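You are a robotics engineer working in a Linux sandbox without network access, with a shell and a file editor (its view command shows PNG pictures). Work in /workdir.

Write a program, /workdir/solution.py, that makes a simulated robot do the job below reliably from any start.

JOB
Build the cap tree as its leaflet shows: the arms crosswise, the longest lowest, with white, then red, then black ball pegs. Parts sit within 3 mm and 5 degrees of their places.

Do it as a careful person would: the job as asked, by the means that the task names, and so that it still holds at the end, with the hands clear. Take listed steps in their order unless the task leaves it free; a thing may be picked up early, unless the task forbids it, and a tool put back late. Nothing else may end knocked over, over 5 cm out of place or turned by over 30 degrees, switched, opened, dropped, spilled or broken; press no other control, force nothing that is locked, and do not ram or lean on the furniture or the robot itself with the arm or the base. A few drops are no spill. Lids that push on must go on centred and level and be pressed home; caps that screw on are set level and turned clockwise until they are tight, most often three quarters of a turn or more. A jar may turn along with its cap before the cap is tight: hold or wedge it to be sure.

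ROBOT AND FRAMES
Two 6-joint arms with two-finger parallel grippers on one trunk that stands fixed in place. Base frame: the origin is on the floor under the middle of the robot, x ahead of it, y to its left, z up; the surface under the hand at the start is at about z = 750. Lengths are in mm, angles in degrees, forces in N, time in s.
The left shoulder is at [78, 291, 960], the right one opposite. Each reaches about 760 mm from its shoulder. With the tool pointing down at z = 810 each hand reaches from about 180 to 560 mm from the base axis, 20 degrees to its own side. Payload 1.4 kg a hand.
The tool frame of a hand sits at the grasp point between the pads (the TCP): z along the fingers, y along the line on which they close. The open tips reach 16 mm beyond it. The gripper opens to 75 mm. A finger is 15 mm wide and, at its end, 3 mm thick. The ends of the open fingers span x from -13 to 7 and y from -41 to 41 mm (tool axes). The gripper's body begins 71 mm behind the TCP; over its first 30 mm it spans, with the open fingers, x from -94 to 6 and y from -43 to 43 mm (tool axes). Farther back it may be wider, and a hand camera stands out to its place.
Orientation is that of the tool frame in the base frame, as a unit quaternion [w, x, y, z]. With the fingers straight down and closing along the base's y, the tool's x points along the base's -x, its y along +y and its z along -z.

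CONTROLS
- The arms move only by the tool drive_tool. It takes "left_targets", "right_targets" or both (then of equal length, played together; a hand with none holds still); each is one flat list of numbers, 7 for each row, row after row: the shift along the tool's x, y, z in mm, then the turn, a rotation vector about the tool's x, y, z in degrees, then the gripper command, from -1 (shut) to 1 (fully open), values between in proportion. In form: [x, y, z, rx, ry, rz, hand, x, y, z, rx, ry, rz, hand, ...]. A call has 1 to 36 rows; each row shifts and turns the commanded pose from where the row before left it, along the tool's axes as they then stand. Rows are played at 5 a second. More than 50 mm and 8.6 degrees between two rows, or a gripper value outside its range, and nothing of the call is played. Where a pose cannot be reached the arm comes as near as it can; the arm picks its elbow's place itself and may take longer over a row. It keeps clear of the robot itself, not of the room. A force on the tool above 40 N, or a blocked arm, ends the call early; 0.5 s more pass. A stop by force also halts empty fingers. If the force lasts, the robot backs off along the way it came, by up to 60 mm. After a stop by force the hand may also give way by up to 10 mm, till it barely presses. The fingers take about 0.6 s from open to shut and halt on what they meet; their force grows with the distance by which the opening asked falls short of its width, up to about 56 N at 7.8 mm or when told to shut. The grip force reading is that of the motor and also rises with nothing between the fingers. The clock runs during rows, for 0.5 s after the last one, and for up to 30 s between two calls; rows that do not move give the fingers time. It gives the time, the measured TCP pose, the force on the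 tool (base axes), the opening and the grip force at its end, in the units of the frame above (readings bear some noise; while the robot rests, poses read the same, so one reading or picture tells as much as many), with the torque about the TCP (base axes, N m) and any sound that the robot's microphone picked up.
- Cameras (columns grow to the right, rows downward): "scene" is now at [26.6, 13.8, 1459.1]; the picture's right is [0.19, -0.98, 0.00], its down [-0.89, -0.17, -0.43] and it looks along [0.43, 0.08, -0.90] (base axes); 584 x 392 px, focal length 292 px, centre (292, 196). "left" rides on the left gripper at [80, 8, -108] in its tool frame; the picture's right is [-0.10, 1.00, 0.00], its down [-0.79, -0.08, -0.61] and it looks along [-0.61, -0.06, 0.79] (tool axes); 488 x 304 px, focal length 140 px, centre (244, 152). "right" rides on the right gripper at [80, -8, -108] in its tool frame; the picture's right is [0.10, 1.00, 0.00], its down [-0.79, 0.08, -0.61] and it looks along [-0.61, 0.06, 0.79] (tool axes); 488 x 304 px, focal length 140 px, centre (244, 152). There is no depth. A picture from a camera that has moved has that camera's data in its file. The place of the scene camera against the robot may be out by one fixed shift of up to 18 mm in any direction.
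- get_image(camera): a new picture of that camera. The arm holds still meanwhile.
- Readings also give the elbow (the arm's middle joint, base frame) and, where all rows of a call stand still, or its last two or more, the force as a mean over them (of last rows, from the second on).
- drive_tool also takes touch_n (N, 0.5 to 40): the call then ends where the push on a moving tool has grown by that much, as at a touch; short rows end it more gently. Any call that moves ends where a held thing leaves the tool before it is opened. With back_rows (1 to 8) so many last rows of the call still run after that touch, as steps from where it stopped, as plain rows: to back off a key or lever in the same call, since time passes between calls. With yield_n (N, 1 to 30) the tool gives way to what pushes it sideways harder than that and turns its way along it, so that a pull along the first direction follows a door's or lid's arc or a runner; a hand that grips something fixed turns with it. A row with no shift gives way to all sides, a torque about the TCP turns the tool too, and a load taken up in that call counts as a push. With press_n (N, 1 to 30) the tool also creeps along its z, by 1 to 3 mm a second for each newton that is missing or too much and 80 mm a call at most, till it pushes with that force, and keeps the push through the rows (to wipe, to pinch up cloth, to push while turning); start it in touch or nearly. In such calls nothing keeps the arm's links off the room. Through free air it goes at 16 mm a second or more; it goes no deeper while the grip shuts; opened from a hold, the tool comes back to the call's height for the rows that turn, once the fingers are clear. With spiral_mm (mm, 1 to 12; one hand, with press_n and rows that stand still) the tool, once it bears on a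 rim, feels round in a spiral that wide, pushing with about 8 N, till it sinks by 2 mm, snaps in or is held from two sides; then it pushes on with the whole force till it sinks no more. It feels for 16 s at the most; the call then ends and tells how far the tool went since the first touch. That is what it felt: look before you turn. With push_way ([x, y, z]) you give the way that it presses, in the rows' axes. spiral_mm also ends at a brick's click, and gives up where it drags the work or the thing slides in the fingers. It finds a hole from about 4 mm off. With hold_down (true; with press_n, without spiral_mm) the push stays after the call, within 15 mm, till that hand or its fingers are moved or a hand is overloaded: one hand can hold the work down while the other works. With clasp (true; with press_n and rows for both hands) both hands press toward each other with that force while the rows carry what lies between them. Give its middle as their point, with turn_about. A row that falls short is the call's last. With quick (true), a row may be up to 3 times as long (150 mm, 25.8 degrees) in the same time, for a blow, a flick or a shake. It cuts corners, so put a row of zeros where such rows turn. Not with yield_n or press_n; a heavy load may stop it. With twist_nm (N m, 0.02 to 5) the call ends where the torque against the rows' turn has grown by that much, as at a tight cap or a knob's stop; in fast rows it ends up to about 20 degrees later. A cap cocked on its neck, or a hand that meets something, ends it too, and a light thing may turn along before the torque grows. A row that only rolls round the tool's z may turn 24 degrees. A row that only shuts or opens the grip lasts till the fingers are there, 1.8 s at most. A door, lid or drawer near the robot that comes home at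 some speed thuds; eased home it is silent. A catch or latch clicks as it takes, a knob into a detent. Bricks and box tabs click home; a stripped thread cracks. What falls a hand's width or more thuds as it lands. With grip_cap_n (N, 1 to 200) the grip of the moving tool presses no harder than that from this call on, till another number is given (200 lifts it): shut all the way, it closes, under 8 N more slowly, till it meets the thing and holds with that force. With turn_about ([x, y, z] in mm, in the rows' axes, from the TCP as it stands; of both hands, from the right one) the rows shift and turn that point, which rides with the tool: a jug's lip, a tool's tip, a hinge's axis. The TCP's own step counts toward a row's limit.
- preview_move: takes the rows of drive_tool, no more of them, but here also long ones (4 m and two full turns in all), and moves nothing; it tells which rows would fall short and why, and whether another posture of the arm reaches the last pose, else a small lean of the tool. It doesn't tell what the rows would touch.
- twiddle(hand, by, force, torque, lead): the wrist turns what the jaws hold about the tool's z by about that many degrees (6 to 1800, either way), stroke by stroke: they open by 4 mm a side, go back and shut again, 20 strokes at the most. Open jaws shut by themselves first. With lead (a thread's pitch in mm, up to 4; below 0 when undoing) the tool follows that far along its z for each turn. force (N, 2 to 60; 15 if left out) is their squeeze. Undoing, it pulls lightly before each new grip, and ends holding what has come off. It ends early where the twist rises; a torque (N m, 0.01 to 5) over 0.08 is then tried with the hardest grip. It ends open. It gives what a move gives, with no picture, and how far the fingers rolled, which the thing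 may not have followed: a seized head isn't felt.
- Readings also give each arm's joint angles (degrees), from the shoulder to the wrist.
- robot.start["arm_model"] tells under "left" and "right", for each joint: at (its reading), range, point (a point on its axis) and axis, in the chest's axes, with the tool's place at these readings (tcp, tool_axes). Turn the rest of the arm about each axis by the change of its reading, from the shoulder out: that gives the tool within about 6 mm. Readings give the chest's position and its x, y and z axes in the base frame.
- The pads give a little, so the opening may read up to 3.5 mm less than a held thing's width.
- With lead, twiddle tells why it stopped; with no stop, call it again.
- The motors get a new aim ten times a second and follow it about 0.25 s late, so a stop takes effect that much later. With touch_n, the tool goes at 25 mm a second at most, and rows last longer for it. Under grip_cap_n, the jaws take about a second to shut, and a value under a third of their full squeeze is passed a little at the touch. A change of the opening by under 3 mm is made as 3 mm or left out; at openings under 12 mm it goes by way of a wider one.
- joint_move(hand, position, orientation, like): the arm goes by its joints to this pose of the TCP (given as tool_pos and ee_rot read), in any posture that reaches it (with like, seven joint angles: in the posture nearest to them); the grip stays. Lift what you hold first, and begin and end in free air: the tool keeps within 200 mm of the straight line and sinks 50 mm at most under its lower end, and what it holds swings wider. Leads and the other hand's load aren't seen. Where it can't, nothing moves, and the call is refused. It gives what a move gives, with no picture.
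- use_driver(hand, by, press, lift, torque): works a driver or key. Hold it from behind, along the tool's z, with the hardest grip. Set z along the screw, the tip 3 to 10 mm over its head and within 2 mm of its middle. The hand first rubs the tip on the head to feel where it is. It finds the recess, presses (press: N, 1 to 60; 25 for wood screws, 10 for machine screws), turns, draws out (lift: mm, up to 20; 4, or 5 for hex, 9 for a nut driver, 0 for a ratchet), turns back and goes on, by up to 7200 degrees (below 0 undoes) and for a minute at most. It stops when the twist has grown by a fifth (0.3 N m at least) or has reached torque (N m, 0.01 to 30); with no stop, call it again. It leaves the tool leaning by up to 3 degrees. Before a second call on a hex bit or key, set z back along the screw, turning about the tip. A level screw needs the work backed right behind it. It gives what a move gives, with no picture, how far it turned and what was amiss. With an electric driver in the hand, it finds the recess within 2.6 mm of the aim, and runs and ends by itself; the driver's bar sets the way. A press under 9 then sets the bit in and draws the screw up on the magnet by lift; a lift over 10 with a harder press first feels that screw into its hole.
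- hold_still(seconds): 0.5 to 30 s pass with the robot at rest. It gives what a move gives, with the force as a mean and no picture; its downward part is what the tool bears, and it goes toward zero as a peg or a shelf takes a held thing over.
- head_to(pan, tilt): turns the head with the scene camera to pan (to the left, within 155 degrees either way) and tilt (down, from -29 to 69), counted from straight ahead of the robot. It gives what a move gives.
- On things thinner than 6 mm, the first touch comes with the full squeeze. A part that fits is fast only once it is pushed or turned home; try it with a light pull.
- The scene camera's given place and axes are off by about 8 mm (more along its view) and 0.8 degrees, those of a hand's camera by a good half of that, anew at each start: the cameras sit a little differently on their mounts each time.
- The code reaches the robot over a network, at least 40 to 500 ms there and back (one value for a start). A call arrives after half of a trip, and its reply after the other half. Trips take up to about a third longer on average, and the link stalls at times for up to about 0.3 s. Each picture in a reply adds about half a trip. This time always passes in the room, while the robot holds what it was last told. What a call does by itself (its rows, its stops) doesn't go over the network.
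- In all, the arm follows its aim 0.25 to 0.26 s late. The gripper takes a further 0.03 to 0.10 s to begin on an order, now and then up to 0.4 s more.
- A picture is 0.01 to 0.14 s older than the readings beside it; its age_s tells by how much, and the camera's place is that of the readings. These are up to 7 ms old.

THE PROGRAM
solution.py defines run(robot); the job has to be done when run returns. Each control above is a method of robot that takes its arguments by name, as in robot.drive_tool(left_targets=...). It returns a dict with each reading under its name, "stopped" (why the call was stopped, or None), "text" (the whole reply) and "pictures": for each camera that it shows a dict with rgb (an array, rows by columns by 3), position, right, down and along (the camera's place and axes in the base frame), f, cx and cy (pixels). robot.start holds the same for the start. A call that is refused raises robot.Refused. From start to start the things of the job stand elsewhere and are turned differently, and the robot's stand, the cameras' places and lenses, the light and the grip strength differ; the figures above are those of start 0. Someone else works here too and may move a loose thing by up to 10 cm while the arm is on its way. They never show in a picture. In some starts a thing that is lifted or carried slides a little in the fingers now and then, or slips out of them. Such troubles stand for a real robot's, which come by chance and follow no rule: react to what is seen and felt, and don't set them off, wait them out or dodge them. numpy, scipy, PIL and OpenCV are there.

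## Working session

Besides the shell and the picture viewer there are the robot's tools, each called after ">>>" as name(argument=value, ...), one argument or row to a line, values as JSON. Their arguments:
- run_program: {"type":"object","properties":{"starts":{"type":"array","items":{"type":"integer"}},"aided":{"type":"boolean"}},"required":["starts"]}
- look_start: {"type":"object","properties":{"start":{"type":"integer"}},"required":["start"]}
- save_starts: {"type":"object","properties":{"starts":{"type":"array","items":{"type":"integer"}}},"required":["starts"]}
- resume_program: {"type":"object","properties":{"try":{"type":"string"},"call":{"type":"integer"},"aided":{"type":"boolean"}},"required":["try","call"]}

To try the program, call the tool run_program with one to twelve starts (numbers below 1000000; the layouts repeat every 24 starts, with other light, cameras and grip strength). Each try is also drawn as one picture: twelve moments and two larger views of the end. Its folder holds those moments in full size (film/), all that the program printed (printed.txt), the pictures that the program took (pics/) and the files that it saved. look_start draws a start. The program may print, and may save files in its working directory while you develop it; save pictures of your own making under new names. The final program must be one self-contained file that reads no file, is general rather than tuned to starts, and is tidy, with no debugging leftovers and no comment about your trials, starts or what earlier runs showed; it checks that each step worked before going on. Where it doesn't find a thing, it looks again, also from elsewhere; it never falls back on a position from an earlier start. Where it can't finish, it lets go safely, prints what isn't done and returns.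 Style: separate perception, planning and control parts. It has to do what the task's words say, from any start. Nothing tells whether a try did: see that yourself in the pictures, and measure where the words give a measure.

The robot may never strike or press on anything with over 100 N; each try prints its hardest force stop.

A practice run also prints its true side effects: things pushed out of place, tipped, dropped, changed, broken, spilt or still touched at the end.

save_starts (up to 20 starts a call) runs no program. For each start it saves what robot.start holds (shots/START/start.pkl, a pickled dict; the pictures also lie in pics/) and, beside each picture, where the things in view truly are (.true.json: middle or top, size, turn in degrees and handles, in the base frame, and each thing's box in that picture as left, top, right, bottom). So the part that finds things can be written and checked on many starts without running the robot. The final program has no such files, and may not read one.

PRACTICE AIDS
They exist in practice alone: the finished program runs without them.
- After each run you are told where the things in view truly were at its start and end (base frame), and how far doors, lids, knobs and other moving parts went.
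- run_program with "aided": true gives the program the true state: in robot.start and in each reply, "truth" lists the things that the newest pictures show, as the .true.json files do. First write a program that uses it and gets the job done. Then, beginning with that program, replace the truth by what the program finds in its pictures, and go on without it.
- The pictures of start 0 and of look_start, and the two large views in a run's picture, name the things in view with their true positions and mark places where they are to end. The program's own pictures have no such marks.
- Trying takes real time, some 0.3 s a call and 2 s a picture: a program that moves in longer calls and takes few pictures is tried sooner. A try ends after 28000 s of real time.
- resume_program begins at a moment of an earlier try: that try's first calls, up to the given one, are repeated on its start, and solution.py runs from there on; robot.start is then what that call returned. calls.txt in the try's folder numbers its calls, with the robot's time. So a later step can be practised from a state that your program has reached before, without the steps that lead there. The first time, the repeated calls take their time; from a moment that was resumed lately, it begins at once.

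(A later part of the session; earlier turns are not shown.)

>>> run_program(
  starts=[62,25,50,54,60,18,48,21],
  aided=true,
)

```text
start 62: the program ran to its end; ended at 978 s after 608 calls; force stops 0; side effects: none; picture: runs/024_start62/film.png
truly, at the start (base frame, mm): tree foot middle [519.0, 78.0, 819.0], turned 91.0 degrees; long arm middle [463.0, 285.0, 765.0], turned 1.0 degrees; ball peg middle [344.0, -92.0, 790.0], turned -89.0 degrees; ball peg middle [417.0, -166.0, 790.0], turned -89.0 degrees; trunk block middle [689.0, 109.0, 793.0], turned -95.0 degrees; medium arm middle [450.0, 378.0, 765.0], turned 13.0 degrees; ball peg middle [424.0, -241.0, 780.0], turned -48.0 degrees; ball peg middle [314.0, -224.0, 788.0], turned 30.0 degrees; trunk block middle [567.0, -104.0, 810.0], turned -53.0 degrees; short arm middle [464.0, 220.0, 765.0], turned 1.0 degrees; ball peg middle [513.0, -241.0, 780.0], turned 96.0 degrees; ball peg middle [416.0, -91.0, 790.0], turned -89.0 degrees; tree top middle [575.0, -276.0, 772.0], turned 62.0 degrees; cap tree board middle [466.0, 75.0, 761.0], turned -89.0 degrees; lint roller roll middle [572.0, -557.0, 776.0], turned to 0.0 degrees (shut 0.0, open 360.0); cap brush middle [559.0, -378.0, 766.0], turned -62.0 degrees
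truly, at the end (base frame, mm): tree foot middle [480.0, 75.0, 819.0], turned 114.0 degrees; long arm middle [480.0, 75.0, 855.0], turned 24.0 degrees; ball peg middle [611.0, 134.0, 879.0], turned -122.0 degrees; ball peg middle [349.0, 15.0, 879.0], turned -39.0 degrees; trunk block middle [480.0, 75.0, 1000.0], turned -68.0 degrees; medium arm middle [480.0, 75.0, 941.0], turned -67.0 degrees; ball peg middle [524.0, -31.0, 965.0], turned -14.0 degrees; ball peg middle [435.0, 179.0, 965.0], turned 23.0 degrees; trunk block middle [480.0, 75.0, 914.0], turned -67.0 degrees; short arm middle [480.0, 75.0, 1027.0], turned 22.0 degrees; ball peg middle [403.0, 43.0, 1051.0], turned 65.0 degrees; ball peg middle [558.0, 106.0, 1051.0], turned -146.0 degrees; tree top middle [480.0, 75.0, 1072.0], turned -158.0 degrees; cap brush middle [566.0, -392.0, 766.0], turned -72.0 degrees; box lid middle [613.0, 558.0, 850.0], turned -88.0 degrees; lint roller roll middle [572.0, -557.0, 776.0], turned to 0.0 degrees (shut 0.0, open 360.0)
truly, parts that move: lint roller roll turns from 0 (shut) to 360 (open) degrees: 0 at the start, 0 to 0 on the way, 0 at the end
Trouble: the left hand met something.
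Trouble: the left hand met something.
Trouble: the left arm met something on its way.
Trouble: the left arm met something on its way.
Trouble: the black peg does not sit right.
The cap tree is built.
pics 151 t 1517

start 25: the program ran to its end; ended at 744 s after 495 calls; force stops 0; side effects: none; picture: runs/024_start25/film.png
truly, at the start (base frame, mm): tree foot middle [476.0, 143.0, 819.0], turned -94.0 degrees; long arm middle [515.0, 380.0, 765.0], turned 0.0 degrees; ball peg middle [334.0, 2.0, 780.0], turned -143.0 degrees; ball peg middle [477.0, -159.0, 780.0], turned 39.0 degrees; trunk block middle [686.0, 115.0, 810.0], turned -32.0 degrees; medium arm middle [515.0, 445.0, 765.0], turned 0.0 degrees; ball peg middle [391.0, -145.0, 780.0], turned -76.0 degrees; ball peg middle [534.0, 5.0, 790.0], turned 23.0 degrees; trunk block middle [640.0, -30.0, 810.0], turned -90.0 degrees; short arm middle [550.0, 291.0, 765.0], turned 179.0 degrees; ball peg middle [591.0, -147.0, 780.0], turned 75.0 degrees; ball peg middle [462.0, 5.0, 790.0], turned -90.0 degrees; tree top middle [661.0, -92.0, 796.0], turned 158.0 degrees; cap tree board middle [515.0, 170.0, 761.0], turned -90.0 degrees; lint roller middle [615.0, -508.0, 776.0], turned 82.0 degrees; lint roller roll middle [622.0, -457.0, 776.0], turned to 0.0 degrees (shut 0.0, open 360.0)
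truly, at the end (base frame, mm): tree foot middle [437.0, 143.0, 819.0], turned -72.0 degrees; long arm middle [437.0, 143.0, 855.0], turned 18.0 degrees; ball peg middle [575.0, 187.0, 879.0], turned 174.0 degrees; ball peg middle [300.0, 100.0, 879.0], turned -13.0 degrees; trunk block middle [438.0, 144.0, 1000.0], turned -72.0 degrees; medium arm middle [437.0, 144.0, 941.0], turned -73.0 degrees; ball peg middle [404.0, 252.0, 965.0], turned 32.0 degrees; ball peg middle [471.0, 35.0, 965.0], turned -36.0 degrees; trunk block middle [437.0, 143.0, 914.0], turned -73.0 degrees; short arm middle [438.0, 144.0, 1027.0], turned -161.0 degrees; ball peg middle [358.0, 117.0, 1051.0], turned 163.0 degrees; ball peg middle [517.0, 171.0, 1051.0], turned 170.0 degrees; tree top middle [438.0, 144.0, 1072.0], turned -161.0 degrees; lint roller roll middle [622.0, -457.0, 776.0], turned to 0.0 degrees (shut 0.0, open 360.0); lint roller middle [615.0, -508.0, 776.0], turned 82.0 degrees
truly, parts that move: lint roller roll turns from 0 (shut) to 360 (open) degrees: 0 at the start, 0 to 0 on the way, 0 at the end
Trouble: the left hand met something.
Trouble: the left hand met something.
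Trouble: the left arm met something on its way.
The cap tree is built.
pics 129 t 1210

start 50: the program ran to its end; ended at 1000 s after 613 calls; force stops 0; side effects: none; picture: runs/024_start50/film.png
truly, at the start (base frame, mm): tree foot middle [487.0, 66.0, 819.0], turned -91.0 degrees; long arm middle [471.0, 276.0, 765.0], turned -1.0 degrees; ball peg middle [286.0, -246.0, 780.0], turned -98.0 degrees; ball peg middle [585.0, -137.0, 788.0], turned 58.0 degrees; trunk block middle [632.0, 96.0, 810.0], turned 142.0 degrees; medium arm middle [472.0, 341.0, 765.0], turned -1.0 degrees; ball peg middle [484.0, -99.0, 790.0], turned -91.0 degrees; ball peg middle [339.0, -172.0, 790.0], turned -91.0 degrees; trunk block middle [421.0, -319.0, 767.0], turned -174.0 degrees; short arm middle [470.0, 211.0, 765.0], turned -1.0 degrees; ball peg middle [524.0, -192.0, 788.0], turned 178.0 degrees; ball peg middle [368.0, -257.0, 780.0], turned 74.0 degrees; tree top middle [597.0, -231.0, 796.0], turned 133.0 degrees; cap tree board middle [467.0, 66.0, 761.0], turned -91.0 degrees; cap brush middle [559.0, -378.0, 766.0], turned -62.0 degrees
truly, at the end (base frame, mm): tree foot middle [449.0, 67.0, 819.0], turned -68.0 degrees; long arm middle [449.0, 67.0, 855.0], turned -70.0 degrees; ball peg middle [399.0, 202.0, 879.0], turned 38.0 degrees; ball peg middle [498.0, -69.0, 879.0], turned 108.0 degrees; trunk block middle [449.0, 67.0, 914.0], turned -159.0 degrees; medium arm middle [449.0, 67.0, 941.0], turned 22.0 degrees; ball peg middle [343.0, 24.0, 965.0], turned -162.0 degrees; ball peg middle [554.0, 109.0, 965.0], turned -111.0 degrees; trunk block middle [449.0, 67.0, 1000.0], turned -69.0 degrees; short arm middle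 [449.0, 67.0, 1027.0], turned -69.0 degrees; ball peg middle [479.0, -12.0, 1051.0], turned -124.0 degrees; ball peg middle [418.0, 145.0, 1051.0], turned 82.0 degrees; tree top middle [449.0, 67.0, 1072.0], turned 111.0 degrees; cap brush middle [559.0, -378.0, 766.0], turned -62.0 degrees; box lid middle [613.0, 558.0, 850.0], turned -88.0 degrees; lint roller roll middle [572.0, -557.0, 776.0], turned to 0.0 degrees (shut 0.0, open 360.0)
truly, parts that move: lint roller roll turns from 0 (shut) to 360 (open) degrees: 0 at the start, 0 to 0 on the way, 0 at the end
Trouble: the left hand met something.
Trouble: the left hand met something.
Trouble: the left arm met something on its way.
Trouble: the white peg does not sit right.
The cap tree is built.
pics 154 t 1628

start 54: the program ran to its end; ended at 725 s after 512 calls; force stops 0; side effects: none; picture: runs/024_start54/film.png
truly, at the start (base frame, mm): tree foot middle [485.0, 20.0, 819.0], turned -90.0 degrees; long arm middle [465.0, 230.0, 765.0], turned 0.0 degrees; ball peg middle [610.0, -185.0, 788.0], turned 15.0 degrees; ball peg middle [412.0, -220.0, 790.0], turned -90.0 degrees; trunk block middle [614.0, 32.0, 810.0], turned -173.0 degrees; medium arm middle [465.0, 295.0, 765.0], turned 0.0 degrees; ball peg middle [512.0, -297.0, 780.0], turned 52.0 degrees; ball peg middle [548.0, -202.0, 788.0], turned -174.0 degrees; trunk block middle [530.0, -141.0, 810.0], turned -100.0 degrees; short arm middle [465.0, 165.0, 765.0], turned 0.0 degrees; ball peg middle [399.0, -272.0, 788.0], turned -94.0 degrees; ball peg middle [295.0, -308.0, 780.0], turned -3.0 degrees; tree top middle [569.0, -330.0, 772.0], turned -22.0 degrees; cap tree board middle [465.0, 20.0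, 761.0], turned -90.0 degrees; cap brush middle [557.0, -429.0, 766.0], turned -60.0 degrees
truly, at the end (base frame, mm): tree foot middle [446.0, 18.0, 819.0], turned -114.0 degrees; long arm middle [446.0, 18.0, 855.0], turned -115.0 degrees; ball peg middle [507.0, 148.0, 879.0], turned 53.0 degrees; ball peg middle [386.0, -113.0, 879.0], turned -179.0 degrees; trunk block middle [446.0, 18.0, 1000.0], turned -114.0 degrees; medium arm middle [446.0, 18.0, 941.0], turned -23.0 degrees; ball peg middle [342.0, 63.0, 965.0], turned -176.0 degrees; ball peg middle [551.0, -28.0, 965.0], turned -147.0 degrees; trunk block middle [446.0, 18.0, 914.0], turned -114.0 degrees; short arm middle [446.0, 18.0, 1027.0], turned 66.0 degrees; ball peg middle [412.0, -59.0, 1051.0], turned -58.0 degrees; ball peg middle [480.0, 95.0, 1051.0], turned 6.0 degrees; tree top middle [446.0, 18.0, 1072.0], turned 156.0 degrees; cap brush middle [560.0, -434.0, 766.0], turned -61.0 degrees; box lid middle [613.0, 508.0, 850.0], turned -88.0 degrees; baseball cap middle [622.0, 514.0, 799.0], its own corners [[473.0, 580.0, 765.0], [483.0, 430.0, 763.0], [693.0, 438.0, 765.0], [750.0, 607.0, 812.0]], 68% lying open
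truly, parts that move: lint roller roll turns from 0 (shut) to 360 (open) degrees: 0 at the start, 0 to 0 on the way, 0 at the end
Trouble: the left hand met something.
Trouble: the left hand met something.
Trouble: the left arm met something on its way.
Trouble: the left arm met something on its way.
The cap tree is built.
pics 125 t 1169

start 60: the program ran to its end; ended at 893 s after 641 calls; force stops 0; side effects: none; picture: runs/024_start60/film.png
truly, at the start (base frame, mm): tree foot middle [474.0, 23.0, 819.0], turned -80.0 degrees; long arm middle [515.0, 265.0, 765.0], turned -2.0 degrees; ball peg middle [380.0, -106.0, 790.0], turned -92.0 degrees; ball peg middle [416.0, -236.0, 788.0], turned 0.0 degrees; trunk block middle [655.0, -11.0, 810.0], turned -143.0 degrees; medium arm middle [479.0, 355.0, 765.0], turned 17.0 degrees; ball peg middle [524.0, -110.0, 790.0], turned -92.0 degrees; ball peg middle [346.0, -222.0, 788.0], turned -130.0 degrees; trunk block middle [656.0, -133.0, 810.0], turned 150.0 degrees; short arm middle [513.0, 200.0, 765.0], turned -2.0 degrees; ball peg middle [558.0, -241.0, 788.0], turned -65.0 degrees; ball peg middle [481.0, -260.0, 770.0], turned 148.0 degrees; tree top middle [627.0, -223.0, 796.0], turned -92.0 degrees; cap tree board middle [509.0, 55.0, 761.0], turned -92.0 degrees; cap brush middle [609.0, -378.0, 766.0], turned -62.0 degrees
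truly, at the end (base frame, mm): tree foot middle [434.0, 23.0, 819.0], turned -81.0 degrees; long arm middle [434.0, 23.0, 855.0], turned 10.0 degrees; ball peg middle [576.0, 47.0, 879.0], turned -112.0 degrees; ball peg middle [292.0, -1.0, 879.0], turned 50.0 degrees; trunk block middle [434.0, 23.0, 914.0], turned -81.0 degrees; medium arm middle [434.0, 22.0, 941.0], turned -81.0 degrees; ball peg middle [452.0, -90.0, 965.0], turned -142.0 degrees; ball peg middle [417.0, 135.0, 965.0], turned -38.0 degrees; trunk block middle [434.0, 23.0, 1000.0], turned -172.0 degrees; short arm middle [434.0, 23.0, 1027.0], turned 8.0 degrees; ball peg middle [351.0, 12.0, 1051.0], turned 0.0 degrees; ball peg middle [518.0, 35.0, 1051.0], turned 35.0 degrees; tree top middle [434.0, 23.0, 1072.0], turned -82.0 degrees; cap brush middle [609.0, -378.0, 766.0], turned -62.0 degrees
truly, parts that move: lint roller roll turns from 0 (shut) to 360 (open) degrees: 0 at the start, 0 to 0 on the way, 0 at the end
Trouble: the left hand met something.
Trouble: the left hand met something.
Trouble: the left arm met something on its way.
Misplaced: the black peg did not stay where it was put.
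Shifted: the black peg sits badly in the hand.
The cap tree is built.
pics 161 t 1474

start 18: the program ran to its end; ended at 894 s after 657 calls; force stops 0; side effects: none; picture: runs/024_start18/film.png
truly, at the start (base frame, mm): tree foot middle [296.0, 96.0, 819.0], turned 98.0 degrees; long arm middle [365.0, 330.0, 765.0], turned 0.0 degrees; ball peg middle [251.0, -181.0, 788.0], turned 63.0 degrees; ball peg middle [412.0, -183.0, 788.0], turned 97.0 degrees; trunk block middle [487.0, 201.0, 810.0], turned 88.0 degrees; medium arm middle [365.0, 395.0, 765.0], turned 0.0 degrees; ball peg middle [384.0, -45.0, 790.0], turned -90.0 degrees; ball peg middle [203.0, -42.0, 788.0], turned 19.0 degrees; trunk block middle [346.0, -185.0, 810.0], turned 72.0 degrees; short arm middle [365.0, 265.0, 765.0], turned 0.0 degrees; ball peg middle [384.0, -120.0, 790.0], turned -90.0 degrees; ball peg middle [487.0, -67.0, 788.0], turned -116.0 degrees; tree top middle [478.0, -141.0, 796.0], turned -114.0 degrees; cap tree board middle [365.0, 120.0, 761.0], turned -90.0 degrees; cap brush middle [459.0, -328.0, 766.0], turned -62.0 degrees; cap tree leaflet middle [690.0, 194.0, 883.0], turned -84.0 degrees
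truly, at the end (base frame, mm): tree foot middle [296.0, 96.0, 819.0], turned 98.0 degrees; long arm middle [296.0, 96.0, 855.0], turned -84.0 degrees; ball peg middle [282.0, 239.0, 879.0], turned 60.0 degrees; ball peg middle [310.0, -48.0, 879.0], turned 121.0 degrees; trunk block middle [296.0, 96.0, 914.0], turned 97.0 degrees; medium arm middle [296.0, 96.0, 941.0], turned 6.0 degrees; ball peg middle [410.0, 107.0, 965.0], turned -137.0 degrees; ball peg middle [183.0, 84.0, 965.0], turned -84.0 degrees; trunk block middle [296.0, 96.0, 1000.0], turned 96.0 degrees; short arm middle [296.0, 96.0, 1027.0], turned -85.0 degrees; ball peg middle [288.0, 180.0, 1051.0], turned -138.0 degrees; ball peg middle [303.0, 13.0, 1051.0], turned -15.0 degrees; tree top middle [296.0, 96.0, 1072.0], turned -84.0 degrees; lint roller roll middle [472.0, -507.0, 776.0], turned to 0.0 degrees (shut 0.0, open 360.0); cap brush middle [459.0, -328.0, 766.0], turned -62.0 degrees; lint roller middle [465.0, -558.0, 776.0], turned 82.0 degrees
truly, parts that move: lint roller roll turns from 0 (shut) to 360 (open) degrees: 0 at the start, 0 to 0 on the way, 0 at the end
Trouble: the long arm does not sit right.
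Misplaced: the short arm is not where it was.
The cap tree is built.
pics 169 t 1473

start 48: the program ran to its end; ended at 958 s after 535 calls; force stops 0; side effects: none; picture: runs/024_start48/film.png
truly, at the start (base frame, mm): tree foot middle [343.0, 88.0, 819.0], turned 94.0 degrees; long arm middle [365.0, 330.0, 765.0], turned 0.0 degrees; ball peg middle [241.0, -175.0, 788.0], turned 180.0 degrees; ball peg middle [299.0, -159.0, 788.0], turned -15.0 degrees; trunk block middle [539.0, 105.0, 810.0], turned 120.0 degrees; medium arm middle [365.0, 395.0, 765.0], turned 0.0 degrees; ball peg middle [384.0, -45.0, 790.0], turned -90.0 degrees; ball peg middle [182.0, -102.0, 780.0], turned 139.0 degrees; trunk block middle [454.0, -180.0, 810.0], turned 5.0 degrees; short arm middle [365.0, 265.0, 765.0], turned 0.0 degrees; ball peg middle [590.0, -109.0, 766.0], turned -59.0 degrees; ball peg middle [312.0, -45.0, 790.0], turned -90.0 degrees; tree top middle [517.0, -189.0, 796.0], turned -179.0 degrees; cap tree board middle [365.0, 120.0, 761.0], turned -90.0 degrees; cap brush middle [459.0, -328.0, 766.0], turned -62.0 degrees; lint roller roll middle [472.0, -507.0, 776.0], turned to 0.0 degrees (shut 0.0, open 360.0)
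truly, at the end (base frame, mm): tree foot middle [343.0, 88.0, 819.0], turned 94.0 degrees; long arm middle [343.0, 88.0, 855.0], turned 6.0 degrees; ball peg middle [486.0, 102.0, 879.0], turned -93.0 degrees; ball peg middle [200.0, 74.0, 879.0], turned 35.0 degrees; trunk block middle [343.0, 88.0, 1000.0], turned 96.0 degrees; medium arm middle [343.0, 88.0, 941.0], turned -84.0 degrees; ball peg middle [354.0, -26.0, 965.0], turned 152.0 degrees; ball peg middle [331.0, 201.0, 965.0], turned -108.0 degrees; trunk block middle [343.0, 88.0, 914.0], turned 96.0 degrees; short arm middle [343.0, 88.0, 1027.0], turned 7.0 degrees; ball peg middle [259.0, 78.0, 1051.0], turned -144.0 degrees; ball peg middle [426.0, 97.0, 1051.0], turned -61.0 degrees; tree top middle [343.0, 88.0, 1072.0], turned -83.0 degrees; lint roller roll middle [472.0, -507.0, 776.0], turned to 0.0 degrees (shut 0.0, open 360.0); cap brush middle [459.0, -328.0, 766.0], turned -62.0 degrees; lint roller middle [465.0, -558.0, 776.0], turned 82.0 degrees
truly, parts that move: lint roller roll turns from 0 (shut) to 360 (open) degrees: 0 at the start, 0 to 0 on the way, 0 at the end
Shifted: the block lies otherwise than thought.
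Misplaced: the block is not where it was.
Trouble: the red peg is hidden from the left camera.
The cap tree is built.
pics 147 t 1510

start 21: the program ran to its end; ended at 721 s after 511 calls; force stops 0; side effects: none; picture: runs/024_start21/film.png
truly, at the start (base frame, mm): tree foot middle [343.0, 12.0, 819.0], turned 75.0 degrees; long arm middle [415.0, 230.0, 765.0], turned 0.0 degrees; ball peg middle [234.0, -190.0, 780.0], turned 138.0 degrees; ball peg middle [345.0, -303.0, 780.0], turned -4.0 degrees; trunk block middle [522.0, -21.0, 810.0], turned -138.0 degrees; medium arm middle [362.0, 307.0, 765.0], turned 3.0 degrees; ball peg middle [434.0, -145.0, 790.0], turned -90.0 degrees; ball peg middle [406.0, -487.0, 766.0], turned 14.0 degrees; trunk block middle [580.0, -184.0, 810.0], turned -117.0 degrees; short arm middle [415.0, 165.0, 765.0], turned 0.0 degrees; ball peg middle [503.0, -272.0, 788.0], turned 21.0 degrees; ball peg middle [262.0, -283.0, 788.0], turned 59.0 degrees; tree top middle [570.0, -246.0, 796.0], turned 179.0 degrees; cap tree board middle [415.0, 20.0, 761.0], turned -90.0 degrees; cap brush middle [509.0, -428.0, 766.0], turned -62.0 degrees
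truly, at the end (base frame, mm): tree foot middle [343.0, 12.0, 819.0], turned 75.0 degrees; long arm middle [343.0, 12.0, 855.0], turned -105.0 degrees; ball peg middle [381.0, 151.0, 879.0], turned 116.0 degrees; ball peg middle [305.0, -127.0, 879.0], turned -26.0 degrees; trunk block middle [343.0, 12.0, 914.0], turned 165.0 degrees; medium arm middle [343.0, 12.0, 941.0], turned -15.0 degrees; ball peg middle [232.0, 40.0, 965.0], turned -103.0 degrees; ball peg middle [453.0, -17.0, 965.0], turned 7.0 degrees; trunk block middle [343.0, 12.0, 1000.0], turned -15.0 degrees; short arm middle [343.0, 11.0, 1027.0], turned 75.0 degrees; ball peg middle [320.0, -70.0, 1051.0], turned 148.0 degrees; ball peg middle [365.0, 92.0, 1051.0], turned 79.0 degrees; tree top middle [343.0, 12.0, 1072.0], turned -105.0 degrees; box lid middle [563.0, 508.0, 850.0], turned -88.0 degrees; cap brush middle [509.0, -428.0, 766.0], turned -62.0 degrees; baseball cap middle [572.0, 514.0, 799.0], its own corners [[423.0, 580.0, 765.0], [433.0, 430.0, 763.0], [643.0, 438.0, 765.0], [700.0, 607.0, 812.0]], 68% lying open
truly, parts that move: lint roller roll turns from 0 (shut) to 360 (open) degrees: 0 at the start, 0 to 0 on the way, 0 at the end
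The cap tree is built.
pics 129 t 1139
```

```bash
cd /workdir && python3 sm.py 024; grep -n -A42 "^MOVE foot" runs/024_start25/log.txt | cut -c1-200
```

```text
024_start18 rp:r4.6S la:l0.2 x x x x x x x x 
   [the long arm does not sit right @39] la:r0.5 bb:l0.0 wp:r0.2 wp:l0.0 x x x x ma:l0.4 x bb:r0.1 rp:r1.2 x rp:r1.1 x sa:l5.4S (re short arm @124) 
   [the short arm is not where it was @125] sa:l2.2 x tt:r0.5 bp:l1.5 bp:r0.1 
   TRUE yaw -2.4/-0.5 -2.2/-0.2 -2.9/-0.4 tilt 0 unmatched 0 foot -2.2 
   TRUE strict 0.0 0.0 6.2 6.1 0.0 0.0 5.0 3.9 0.0 0.1 3.8 4.7 | n=12 worst 1.9mm 1.8deg
024_start21 sa:r4.2S la:l0.3 bb:r0.0 wp:r0.0 x wp:l0.8 x x ma:l0.3 bb:r0.8 rp:r2.2 x rp:r0.0 sa:r0.8 tt:r0.1 bp:l1.0 bp:r0.0 
   TRUE yaw -0.3/-0.6 0.5/0.1 -0.5/-0.3 tilt 0 unmatched 0 foot -1.0 
   TRUE strict 0.0 0.0 0.9 0.9 0.0 0.0 0.7 1.8 1.0 0.1 1.3 1.6 | n=12 worst 2.5mm 1.2deg
024_start25 ff:l0.0 
   [the left hand met something @10] 
   [the left hand met something @10] ff:l2.2S 
   [the left arm met something on its way @10] ff:l5.2S bb:l3.5S la:l0.2 bb:r3.1 wp:l0.0 x wp:r0.0 ma:l0.6 bb:l0.0 rp:l0.0 rp:r1.6 x sa:l2.1 tt:r1.8 bp:r1.7 bp:l4.5 
   TRUE yaw -0.4/-0.2 -0.8/-1.0 0.8/0.5 tilt 0 unmatched 0 foot -1.4 
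   TRUE strict 0.0 0.0 1.3 1.6 1.0 1.4 2.4 1.4 1.4 1.4 1.0 2.1 | n=12 worst 2.5mm 1.2deg
024_start48 bb:l3.6S (re block here @10) 
   [the block lies otherwise than thought @10] bb:l3.6S 
   [the block is not where it was @11] bb:l6.9S la:l0.2 bb:r0.0 wp:r0.0 x x wp:l0.1 ma:l0.4 bb:r2.0 rp:r2.9 rp:l13.1 
   [the red peg is hidden from the left camera @88] rp:l15.8S rp:l0.6 sa:l4.7 tt:r0.5 bp:r8.7S bp:r4.7 bp:r0.7 
   TRUE yaw 1.6/-0.3 1.8/-0.2 2.5/0.5 tilt 0 unmatched 0 foot 2.5 
   TRUE strict 0.0 0.0 4.0 4.0 0.0 0.0 3.1 4.1 0.0 0.1 3.3 4.2 | n=12 worst 2.2mm 0.9deg
024_start50 ff:l0.0 
   [the left hand met something @12] 
   [the left hand met something @12] ff:l2.3S 
   [the left arm met something on its way @12] ff:l5.3S sa:l5.6S la:l3.0 bb:l0.2 wp:l0.5 x x 
   [the white peg does not sit right @49] wp:l0.0 wp:r0.0 x x x x x ma:l0.8 bb:r1.7 rp:r1.7 rp:l0.5 x sa:l2.0 tt:r1.2 bp:r1.7 x x bp:l1.3 
   TRUE yaw -1.9/-1.1 -0.1/0.5 -0.8/0.0 tilt 0 unmatched 0 foot -0.2 
   TRUE strict 0.0 0.0 4.2 5.6 0.0 0.0 0.6 1.1 0.0 0.1 1.9 0.7 | n=12 worst 3.9mm 1.8deg
024_start54 ff:l0.0 
   [the left hand met something @12] 
   [the left hand met something @12] ff:l2.3S 
   [the left arm met something on its way @12] ff:l5.3S 
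   [the left arm met something on its way @12] ff:l8.3S la:l1.1 x x x bb:r0.0 wp:r0.0 wp:r3.1 ma:l0.8 bb:l2.8 rp:r1.3 rp:r0.0 x sa:r4.6 tt:r3.0 bp:l1.9 bp:r0.4 
   TRUE yaw -0.9/-0.9 0.5/0.1 0.2/0.0 tilt 0 unmatched 0 foot 0.1 
   TRUE strict 0.0 0.0 1.6 2.9 0.0 0.0 1.0 1.5 0.0 0.1 0.6 0.6 | n=12 worst 2.8mm 1.5deg
024_start60 ff:l0.0 
   [the left hand met something @10] 
   [the left hand met something @10] ff:l4.3S 
   [the left arm met something on its way @10] ff:l7.3S bb:l3.8S la:l0.3 x bb:l0.0 wp:l0.5 wp:r0.0 ma:l0.7 bb:r3.1 rp:l0.5 x rp:r1.3 sa:l1.9 tt:r0.7 bp:r0.5 bp:r7.1S x x x 
   [the black peg did not stay where it was put @129] bp:l3.3 (re black peg @143) 
   [slid @143] (re black peg @144) 
   [slid @144] 
   [the black peg sits badly in the hand @144] bp:l6.6S bp:l3.1 x 
   TRUE yaw 0.6/-0.0 -0.2/-0.5 -1.2/-1.1 tilt 0 unmatched 0 foot 0.6 
   TRUE strict 0.0 0.0 1.6 1.6 1.0 0.0 1.1 0.6 0.0 0.1 2.2 1.6 | n=12 worst 2.6mm 1.4deg
024_start62 ff:l0.0 
   [the left hand met something @16] 
   [the left hand met something @16] ff:l2.2S 
   [the left arm met something on its way @16] ff:l5.2S 
   [the left arm met something on its way @16] ff:l8.2S bb:l8.9S la:l0.3 x bb:r0.1 sa:l5.9S wp:l0.6 x x wp:r0.0 ma:l2.8 bb:l1.7 rp:l0.5 rp:r0.6 sa:l2.8 tt:r2.5 (re top here @114) bp:r0.8 x 
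   [the black peg does not sit right @131] bp:l0.5 bp:l3.4 
   TRUE yaw 0.4/0.8 -1.0/-0.5 -1.9/-1.1 tilt 0 unmatched 0 foot -0.7 
   TRUE strict 0.0 0.0 0.8 1.6 0.0 0.0 1.5 3.0 0.0 0.1 2.2 3.4 | n=12 worst 3.0mm 1.9deg
39:MOVE foot [477.6 134.3 819.5] left cost 0.0 direct griptilt 10 op 51 z [ -2. -17. -98.] [  5. -17. -98.]
40-play left 3 {} lag [-0.2 -0.1 -0.1  0.  -0.1 -0.2] F [0.7 0.5 0.5] gap 51.90 False
41-play right 20 {} lag [-0.5 -1.2 -0.2 -0.1 -0.3 -0.2] F [-0.3 -1.1  1. ] gap 75.10 False
42-play left 16 {} lag [ 0.9  1.  -0.1  0.1 -0.  -0.3] F [ 0.4 -0.1  1.1] gap 51.90 False
43-look 9 left t215 reg 0.68 bb:81/58 ff:66/98 bb:89/96 bb:75/94 wp:75/58 bp:86/74
44-   recapture foot here 46.0 0.67 best 45.8 0.67 c0.99 [-0.3 -1.  -1.6  0.4  0.1 -0.2] False
45-   confirm q0.67 c0.99 foot [478.3 133.6 819.3] tilt 0 err [-0.7  0.8  0.3 -2.2  0. ]
46-play left 4 {} lag [-0.1 -0.  -0.2  0.2 -0.   0.1] F [ 2.3 -0.5  0.7] gap 51.90 False
47-look 10 left t219 reg 0.72 bb:86/54 ff:66/97 bb:90/97 bb:80/96 bp:82/62
48-   recapture foot here 61.6 0.67 best 63.2 0.67 c0.98 [ 0.2  0.5  0.5  0.4 -0.1  0.4] False
49-   confirm q0.67 c0.98 foot [477.7 134.2 819.4] tilt 0 err [-0.7  1.   0.4 -2.1  0.1]
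50-play left 3 {} lag [ 0.2 -0.  -0.3 -0.   0.1 -0.1] F [-2.2  1.5  0.4] gap 51.90 False
51-play left 1 {} lag [ 0.8  0.3 -0.4 -0.2  0.1 -0.2] F [-1.8  0.2 -0.4] gap 51.90 False
52-play left 1 {} lag [ 0.3  0.2  0.2 -0.2  0.2 -0. ] F [-1.9  0.8  0.7] gap 51.90 False
53-play left 3 {} lag [ 0.6  0.5  0.1 -0.2  0.2 -1.1] F [ 2.2 -1.3  0.5] gap 33.90 False
54-   askew foot [-0.3 -0.  -0.8]
55-play left 3 {} lag [ 3.8  1.6 10.6  0.  -1.3 -0.2] F [  0.3  -0.3 -14.9] gap 33.90 False
56-play left 3 {} lag [ 4.2  1.2  0.2  0.1 -0.8  0.5] F [-4.3 -1.2  3.3] gap 33.90 False
57-TROUBLE the left hand met something
58-play left 4 {} lag [-0.4 -0.9 11.2  0.1 -0.4 -0.1] F [  1.3  -1.2 -14.8] gap 33.90 False
59-play left 4 {} lag [-0.2 -0.8 -0.5  0.2 -0.  -0.2] F [-1.4 -0.1  2.1] gap 33.90 False
60-TROUBLE the left hand met something
61:MOVE foot [473.4 133.8 820. ] left cost 2.2 stop [437.7 134.1 758.5] t0 griptilt 9 op 51 z [ -3. -18. -98.] [  5. -17. -98.]
62-play left 7 {} lag [ 1.2  0.9 10.3  0.  -0.6 -0.2] F [  5.   -1.2 -15.3] gap 33.90 False
63-play left 5 {} lag [-0.   2.   8.8  0.1 -0.2 -0.3] F [  4.3  -2.6 -15.2] gap 33.90 False
64-TROUBLE the left arm met something on its way
65:MOVE foot [456.1 132.3 834.6] left cost 5.2 stop [437.7 134.1 758.5] t0 griptilt 9 op 51 z [  1. -17. -99.] [  5. -17. -98.]
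66-play left 4 {} lag [ 1.1 -1.4  1.4 -0.2 -0.5  0.3] F [  4.6  -2.3 -14.9] gap 33.90 False
67-look 11 left t250 reg 0.75 bb:80/89 sa:83/94 bb:79/99 bb:92/91 wp:69/63
68-   recapture foot here 49.7 0.66 best 49.0 0.65 c0.98 [-0.2  1.3  0.4  0.7 -0.2  0.3] False
69-   in hand q0.66 c0.98 [-0.1  1.3  0.3  0.7 -0.2  0.7] False
70-   watch foot off [-2.7  1.9 40.7  0.3  0.8 -0.3] bt 0.0 true 0 relerr [-0.2 -0.6 -0.4 -0.6 -0.2]
71-play left 3 {} lag [ 1.7 -1.3 -0.8 -0.2 -0.7  0.3] F [  1.2  -0.5 -13.9] gap 33.90 False
72-play left 1 {} lag [ 1.7 -1.2  1.1 -0.1 -0.6  0.3] F [  5.1  -2.  -14.8] gap 33.90 False
73-look 12 left t256 reg 0.76 bb:86/58 sa:86/99 bb:81/99 wp:53/60
74-   recapture foot here 45.7 0.65 best 47.0 0.66 c0.98 [-0.6  1.4  0.3  0.7 -0.4 -1. ] False
75-   in hand q0.65 c0.98 [-0.5  1.3  0.3  0.8 -0.4 -0.6] False
76-   watch foot off [-0.5  0.   8.2 -0.1 -0.  -0. ] bt 0.0 true 0 relerr [ 0.1 -0.   0.1 -0.3  0.2]
77-play left 3 {} lag [ 2.  -1.4 -0.8 -0.1 -0.6 -0. ] F [ -1.3   1.3 -13.7] gap 33.90 False
78-   lower 1.20 3.57
79-play left 2 {} lag [ 1.4 -1.  -1.3 -0.  -0.4  0.1] F [ 3.7 -0.4 -9.2] gap 33.90 False
80-   lower -0.50 0.13
81-play left 1 {} lag [ 1.5 -0.6 -1.  -0.  -0.4  0.1] F [  3.   -0.9 -11.2] gap 33.90 False
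82-   down foot off [ 0.7 -0.8  0.1 -0.1 -0.2 -0.1] bt 0.0 true 0 relerr [-0.7 -0.9 -1.  -0.4  0.3]
83-play left 3 {} lag [ 1.3 -0.  -1.2  0.2 -0.4  0.2] F [-1.3  0.9  0.3] gap 51.90 False
84-play left 6 {} lag [-2.3 -0.8 -6.  -0.4  1.  -0.1] F [ 1.   0.3 -0.9] gap 51.90 False
85-look 13 left t269 reg 0.66 bb:77/88 ff:64/99 sa:82/94 bb:75/96 wp:48/43 wp:66/65 bp:78/75
86-   recapture foot here 51.2 0.65 best 50.9 0.64 c1.00 [ 0.  0. -0.  0.  0.  0.] False
87-   after foot off [ 1.3  2.   0.5  0.7 -0.1 -0.4] bt 0.0 true 0 relerr [-0.2  1.   0.4 -0.7  0.7]
88-PLAN la 0.2 bb 3.3 wp 0.0 wp 0.0 ma 0.5 bb 5.0E rp 0.0 rp 1.5 sa 2.0 tt 1.6 bp 1.6 bp 4.9
89-MOVE block [689.4 103.8 800.1] left cost 3.5 stop [406.  546.8 750.1] t0 griptilt 59 op 51 z [ 71. -48. -52.] [ 84.  21. -50.]
90-play left 3 {} lag [-2.6 -0.7 -6.3 -0.4  1.  -0.1] F [ 0.2 -0.9 -0.2] gap 51.90 False
91-play left 16 {} lag [ 0.6 -0.7 -2.5 -0.4  0.2  0.4] F [-0.1 -0.2  0.6] gap 51.90 False
92-look 14 left t289 reg 0.80 bb:75/52 bb:88/93 bb:79/71 rp:92/82 bp:75/86
93-   recapture block here 39.7 0.89 best 40.4 0.89 c0.93 [-0.3  0.4  0.1  0.5  0.2  0.7] False
94-   confirm q0.89 c0.93 block [689.9 103.3 800.2] tilt 1 err [ 0.9 -2.5  0.2 -2.   1.1]
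95-play left 4 {} lag [ 0.1 -0.8 -2.4 -0.3  0.5  0.4] F [-2.6  0.7  0.6] gap 51.90 False
96-look 15 left t291 reg 0.79 bb:74/45 bb:91/86 bb:73/74 bp:72/87
97-   recapture block here 40.1 0.92 best 40.4 0.89 c0.87 [ 0.2  0.2  0.  -0.5 -1.3  1.7] False
98-   confirm q0.92 c0.87 block [690.2 102.1 800.2] tilt 0 err [ 0.9 -2.8  0.1 -2.1  1. ]
99-play left 3 {} lag [-0.4  0.3 -3.4 -0.2  0.5  0.3] F [ 0.7 -0.3  0.1] gap 51.90 False
100-play left 1 {} lag [ 0.1  0.  -2.9  0.   0.3  0. ] F [-3.4  0.8  0.8] gap 51.90 False
101-play left 1 {} lag [-0.1 -0.1 -3.  -0.1  0.2  0. ] F [-2.3  0.4  0.6] gap 51.90 False
102-play left 3 {} lag [-0.1 -0.1 -2.2 -0.1  0.2  0. ] F [0.4 0.3 0.2] gap 33.30 False
103-   askew block [-0.   0.   0.1]
104-play left 3 {} lag [ 1.4 -0.2  2.6 -0.4 -0.4 -0. ] F [-2.6  0.7 -0.8] gap 33.30 False
105-look 16 left t300 reg 0.77 bb:79/44 bb:79/77 bp:76/86
106-   recapture block here 24.6 0.90 best 24.7 0.90 c0.84 [-0.9  0.5 -0.2  0.   0.2  0.2] False
107-   held block [688.7 102.1 819.6] tilt 1 err [ 1.3 -2.5  0.6 -1.   0.8]
```

```bash
cd /workdir && ls runs/024_start48/pics | head -30 | tr '\n' ' '; grep -n "ff:" runs/024_start48/log.txt | head -14 | cut -c1-170; sed -n 75,261p src/c_vision.py
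```

```text
000_left.json 000_left.png 000_right.json 000_right.png 000_scene.json 000_scene.png 005_scene.json 005_scene.png 008_left.json 008_left.png 010_left.json 010_left.png 014_right.json 014_right.png 017_right.json 017_right.png 020_right.json 020_right.png 023_right.json 023_right.png 025_right.json 025_right.png 028_right.json 028_right.png 034_left.json 034_left.png 038_left.json 038_left.png 045_left.json 045_left.png 9:look 1 left t21 reg 0.65 bb:83/93 la:61/95 ff:65/99 ma:76/92 sa:78/89
11:look 2 left t25 reg 0.65 bb:89/98 la:58/95 ff:53/99 ma:80/94 sa:88/92
14:look 3 right t37 reg 0.57 bb:78/89 ff:61/97
29:look 6 right t76 reg 0.60 bb:75/70 ff:65/45 sa:92/36 bb:66/99 bb:71/61 tt:70/97 rp:91/69
33:look 7 right t82 reg 0.75 bb:79/87 la:82/39 ff:80/52 ma:61/20 sa:95/49 bb:80/99 rp:92/77 bp:87/70
35:look 8 right t87 reg 0.74 bb:81/94 la:70/66 ff:71/97 ma:83/51 sa:85/74 bb:83/78 wp:72/98 wp:73/98 rp:75/74 bp:91/52
45:look 9 left t201 reg 0.66 bb:69/44 ff:55/98 bb:71/87 bb:72/99 tt:72/82 wp:76/92 wp:75/94 rp:90/84 bp:72/71 bp:80/66
51:look 10 left t211 reg 0.56 bb:71/37 ff:49/98 bb:69/88 bb:33/78? tt:72/79 wp:86/96 wp:77/96 rp:90/85 bp:88/56
61:look 11 left t282 reg 0.57 bb:74/46 ff:49/99 bb:64/88 bb:24/23? tt:77/83 wp:68/95 wp:85/96 rp:91/85 bp:76/61 bp:82/57
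66:look 12 scene t286 reg 0.80 bb:80/95 la:89/93 ff:63/99 ma:92/80 sa:82/92 bb:82/81 tt:80/84 wp:92/99 wp:87/97 rp:75/83 bp:87/56 bp:84/70
68:look 13 left t292 reg 0.69 bb:87/89 la:71/95 ff:64/99 ma:60/94 sa:78/92
70:look 14 left t295 reg 0.66 bb:88/98 la:75/95 ff:68/89 ma:56/93 sa:74/94
73:look 15 right t304 reg 0.77 bb:87/95 ff:68/98 bb:72/0? tt:74/92 wp:96/99 wp:95/99 rp:88/90 rp:89/90 bp:75/67 bp:80/65
79:look 17 left t320 reg 0.70 bb:75/53 ff:65/90 bb:71/81 tt:68/83 wp:75/91 rp:92/87 bp:87/56 bp:85/57
    @property
    def eye(self):
        return self.T[:3, 3]

    def project(self, points):
        q = (points - self.eye) @ self.T[:3, :3]
        return q[..., :2] / np.maximum(q[..., 2:], 1e-3) * self.f + self.middle, q[..., 2]

    def ray(self, uv):
        d = (np.asarray(uv, float) - self.middle) / self.f
        return np.concatenate([d, np.ones(d.shape[:-1] + (1,))], -1) @ self.T[:3, :3].T

    def sample(self, uv, image):
        """Values of a map of the picture's size at pixel places (..., 2); zero outside it."""
        count = uv.size // 2
        flat = np.zeros((count // 512 + 1, 512, 2), np.float32)
        flat.reshape(-1, 2)[:count] = np.clip(uv.reshape(-1, 2), -9, 9999)
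        values = cv2.remap(image, flat, None, cv2.INTER_LINEAR)
        return values.reshape((-1,) + image.shape[2:])[:count].reshape(uv.shape[:-1] + image.shape[2:])

    def paint(self, image, points, value, rim=3):
        """Fill the convex hull of the points."""
        uv, depth = self.project(points)
        if (depth > 10).sum() > 2:
            hull = cv2.convexHull(np.clip(uv[depth > 10], -3000, 3000).round().astype(np.int32))
            cv2.fillConvexPoly(image, hull, value)
            cv2.polylines(image, [hull], True, value, rim)

    def depth_map(self, bodies, rim=1):
        """Roughly how far each pixel is from the nearest of the bodies; zero where it shows none."""
        depths = np.zeros(self.free.shape, np.float32)
        hulls = [apply(body.T, hull) for body in bodies for hull in body.shape.hulls]
        for depth, k in sorted((-self.project(hull.mean(0))[1], k) for k, hull in enumerate(hulls)):
            self.paint(depths, hulls[k], max(-float(depth), 1), rim)
        return depths

    def mask_shape(self, shape, margin, unless):
        """Mask a fixed shape, but not where one of the bodies `unless` is in front of it."""
        rows, columns = self.free.shape
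        uv = np.stack(np.meshgrid(np.arange(columns // 4) * 4 + 1.5, np.arange(rows // 4) * 4 + 1.5), -1)
        depths = self.sample(uv, self.depth_map(unless, 17)).reshape(-1, 1)
        ends = self.eye + np.where(depths > 0, depths, 2000) * self.ray(uv).reshape(-1, 3)
        hidden = shape.blocks(ends, self.eye, -margin)
        self.free[cv2.resize(np.uint8(hidden).reshape(uv.shape[:2]), (columns, rows)) > 0] = 0

    def mask_spheres(self, centres, radii):
        uv, depth = self.project(centres)
        for p, d, r in zip(uv, depth, radii):
            if d > r and np.abs(p).max() < 3000:
                stretch = np.hypot(1, norm(p - self.middle) / self.f)
                cv2.circle(self.free, (int(p[0]), int(p[1])), int(self.f * r / d * stretch + 2), 0, -1)

    def sees(self, points, blockers=()):
        """Which points lie in the free part of the picture with none of the (shape, pose) before them."""
        uv, depth = self.project(points)
        ok = (depth > 15) & (uv > 3).all(1) & (uv < np.array(self.free.shape[::-1]) - 4).all(1)
        ok[ok] = self.free[uv[ok, 1].round().astype(int), uv[ok, 0].round().astype(int)] > 0
        for shape, T in blockers:
            d, c = points[ok] - self.eye, apply(T, shape.centre) - self.eye
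            t = np.clip(d @ c / np.maximum((d * d).sum(1), 1e-9), 0, 1)
            near = np.flatnonzero(ok)[norm(d * t[:, None] - c, axis=1) < shape.radius]
            if len(near):
                back = inv(T)
                ok[near] = ~shape.blocks(apply(back, points[near]), apply(back, self.eye))
        return ok

    def outline(self, things, blockers=()):
        """The visible pieces of the outlines of (shape, pose) things."""
        ends = [[apply(T, p) for p in shape.outline(apply(inv(T), self.eye), 6 / self.f)] for shape, T in things]
        a, b = np.vstack([e[0] for e in ends]), np.vstack([e[1] for e in ends])
        ok = self.sees((a + b) / 2, list(things) + list(blockers))
        return a[ok], b[ok]


class Edges:
    """Pieces of a model's outline laid over a picture, and the picture's edges beside each."""

    def __init__(self, view, starts, ends):
        along = view.project(ends)[0] - view.project(starts)[0]
        length = norm(along, axis=1)
        ok = (length > 1) & (length < 40)
        self.view, self.points, self.along = view, ((starts + ends) / 2)[ok], along[ok]
        self.uv = view.project(self.points)[0]
        self.normal = (along[:, ::-1] * [-1, 1] / np.maximum(length, 1e-9)[:, None])[ok]
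        self.weight = np.minimum(length[ok] / 6, 1)

    def jacobian(self, pivot):
        """Pixels that each piece moves along its normal for a twist about the pivot."""
        R = self.view.T[:3, :3]
        q = (self.points - self.view.eye) @ R
        g = np.c_[self.normal, -(self.normal * q[:, :2]).sum(1) / q[:, 2]] * self.view.f / q[:, 2:] @ R.T
        return np.c_[g, np.radians(np.cross(self.points - pivot, g))]

    def contrast(self, reach):
        """Offsets along the normals, and there the slope of the colour and its weight by brightness."""
        offsets = np.arange(-reach - 1.5, reach + 1.6, 0.5)
        grid = (self.uv[:, None, None] + np.linspace(-0.4, 0.4, 5)[:, None, None] * self.along[:, None, None]
                + offsets[:, None] * self.normal[:, None, None])
        inside = np.clip(grid, 0, np.array(self.view.free.shape[::-1]) - 1)
        light = self.view.sample(inside, self.view.light).mean(1)
        colour = 130 * light ** (1 / GAMMA)

        def slope(values):
            step = values[:, 4:] - values[:, :-4]
            grey = step.mean(2, keepdims=True)
            return np.sqrt(grey[..., 0] ** 2 + 3 * ((step - grey) ** 2).mean(2))

        return offsets[2:-2], slope(light), slope(colour) * 2 / np.sqrt(colour[:, 2:-2].mean(2) + 20)

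    def peaks(self, reach, keep):
        """Offsets and strengths (0 to 1) of the strongest edges beside each piece."""
        offsets, slope, contrast = self.contrast(reach)
        left, middle, right = slope[:, :-2], slope[:, 1:-1], slope[:, 2:]
        strength = np.where((middle > left) & (middle >= right), contrast[:, 1:-1], 0)
        place = offsets[1:-1] + (strength > 0) * 0.25 * (left - right) / np.minimum(left - 2 * middle + right, -1e-9)
        best = np.argsort(-strength, 1)[:, :keep]
        strength = np.take_along_axis(strength, best, 1) ** 2
        return np.take_along_axis(place, best, 1), strength / (strength + 1)


class Fit:
    """The motion that lays an outline onto the edges in some views, within a prior covariance.

    `outline(view, motion)` gives the visible pieces after that motion. The result is `motion` and
    its `twist` about the pivot, the views' `information` on it, and `quality`, the matched share.
    """

    def __init__(self, views, outline, pivot, prior, rounds=3):
        L, z = np.linalg.cholesky(prior + 1e-6 * np.eye(6)), np.zeros(6)
        self.quality = self.size = self.score = 0.0
        self.twist, self.motion = np.zeros(6), np.eye(4)
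        self.information, self.pull = np.zeros((6, 6)), np.zeros(6)
        for turn in range(rounds):
            edges = [Edges(view, *outline(view, twist(L @ z, pivot))) for view in views]
            weight = np.concatenate([e.weight for e in edges])
            if weight.sum() < 3:
                return
            J = np.vstack([e.jacobian(pivot + (L @ z)[:3]) for e in edges]) @ L
            z, curvature, match = self._solve(edges, weight, J, z, wide=turn == 0)
        back = np.linalg.inv(L)
        self.twist, self.motion = L @ z, twist(L @ z, pivot)
        self.information, self.pull = back.T @ curvature @ back, back.T @ (curvature @ z + z)
        self.size = weight.sum()
        self.quality = match @ weight / self.size
        self.score = np.log((CLUTTER + match) / (CLUTTER + 0.3)) @ weight - z @ z / 2

    def misfit(self, covariance):
        """How many deviations the fitted twist is from none at all, if this covariance is allowed for."""
        weighted = np.linalg.solve(np.eye(6) + self.information @ covariance, self.information @ self.twist)
        return np.sqrt(max(self.twist @ weighted, 0))

    @staticmethod
    def _solve(edges, w, J, z, wide):
        scatter = np.percentile(norm(J, axis=1), 70) if wide else 0
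        peaks = [e.peaks(np.ceil(np.clip(3 * scatter, 4, 45)), 8 if scatter > 2 else 3) for e in edges]
        place, strength = (np.vstack(part) for part in zip(*peaks))
        place = place + (J @ z)[:, None]

        def likeness(guesses, blur):
            return strength * np.exp(-0.5 * (((guesses @ J.T)[..., None] - place) / blur) ** 2)

        def merit(guesses, blur):
            return np.log(CLUTTER + likeness(guesses, blur).max(2)) @ w - 0.5 * (guesses ** 2).sum(1)

        guesses, blurs = z[None], [1.1, 0.9, 0.7, 0.6, 0.5, 0.5]
        if scatter > 0.8:
            blur = np.clip(scatter / 3, 1, 3)
            guesses = np.random.default_rng(0).normal(size=(int(np.clip(40 * scatter ** 2, 60, 1500)), 6))
            guesses[0] = z
            merits = np.concatenate([merit(part, blur) for part in np.array_split(guesses, 10)])
            guesses, blurs = guesses[np.argsort(-merits)[:20]], np.geomspace(blur, 0.6, 8)
        for blur in blurs:
            share = likeness(guesses, blur)
            share *= (w / blur ** 2)[:, None] / (CLUTTER + share.sum(2, keepdims=True))
            curvature = (J.T * share.sum(2)[:, None]) @ J
            guesses = np.linalg.solve(curvature + np.eye(6), ((share * place).sum(2) @ J)[..., None])[..., 0]
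        k = np.argmax(merit(guesses, 0.7))
        return guesses[k], curvature[k], likeness(guesses[k:k + 1], 0.7)[0].max(1)


def fit_things(views, things, pivot, prior, blockers=(), rounds=3):
    """Fit (shape, pose) things that move as one."""
    def outline(view, motion):
        return view.outline([(shape, motion @ T) for shape, T in things], blockers)

    return Fit(views, outline, pivot, prior, rounds)
```

```bash
cd /workdir && python3 - <<'EOF'
import cv2,numpy as np
ims=[]
for r,n,c in(('024_start48',9,'left'),('024_start48',7,'right'),('024_start25',10,'left'),('024_start18',2,'left')):
    im=cv2.imread('runs/%s/o%03d_%s.jpg'%(r,n,c));ims.append(cv2.resize(im,(732,456),interpolation=cv2.INTER_AREA))
cv2.imwrite('m.png',np.vstack([np.hstack(ims[:2]),np.hstack(ims[2:])]))
EOF
```

```text
(no output)
```

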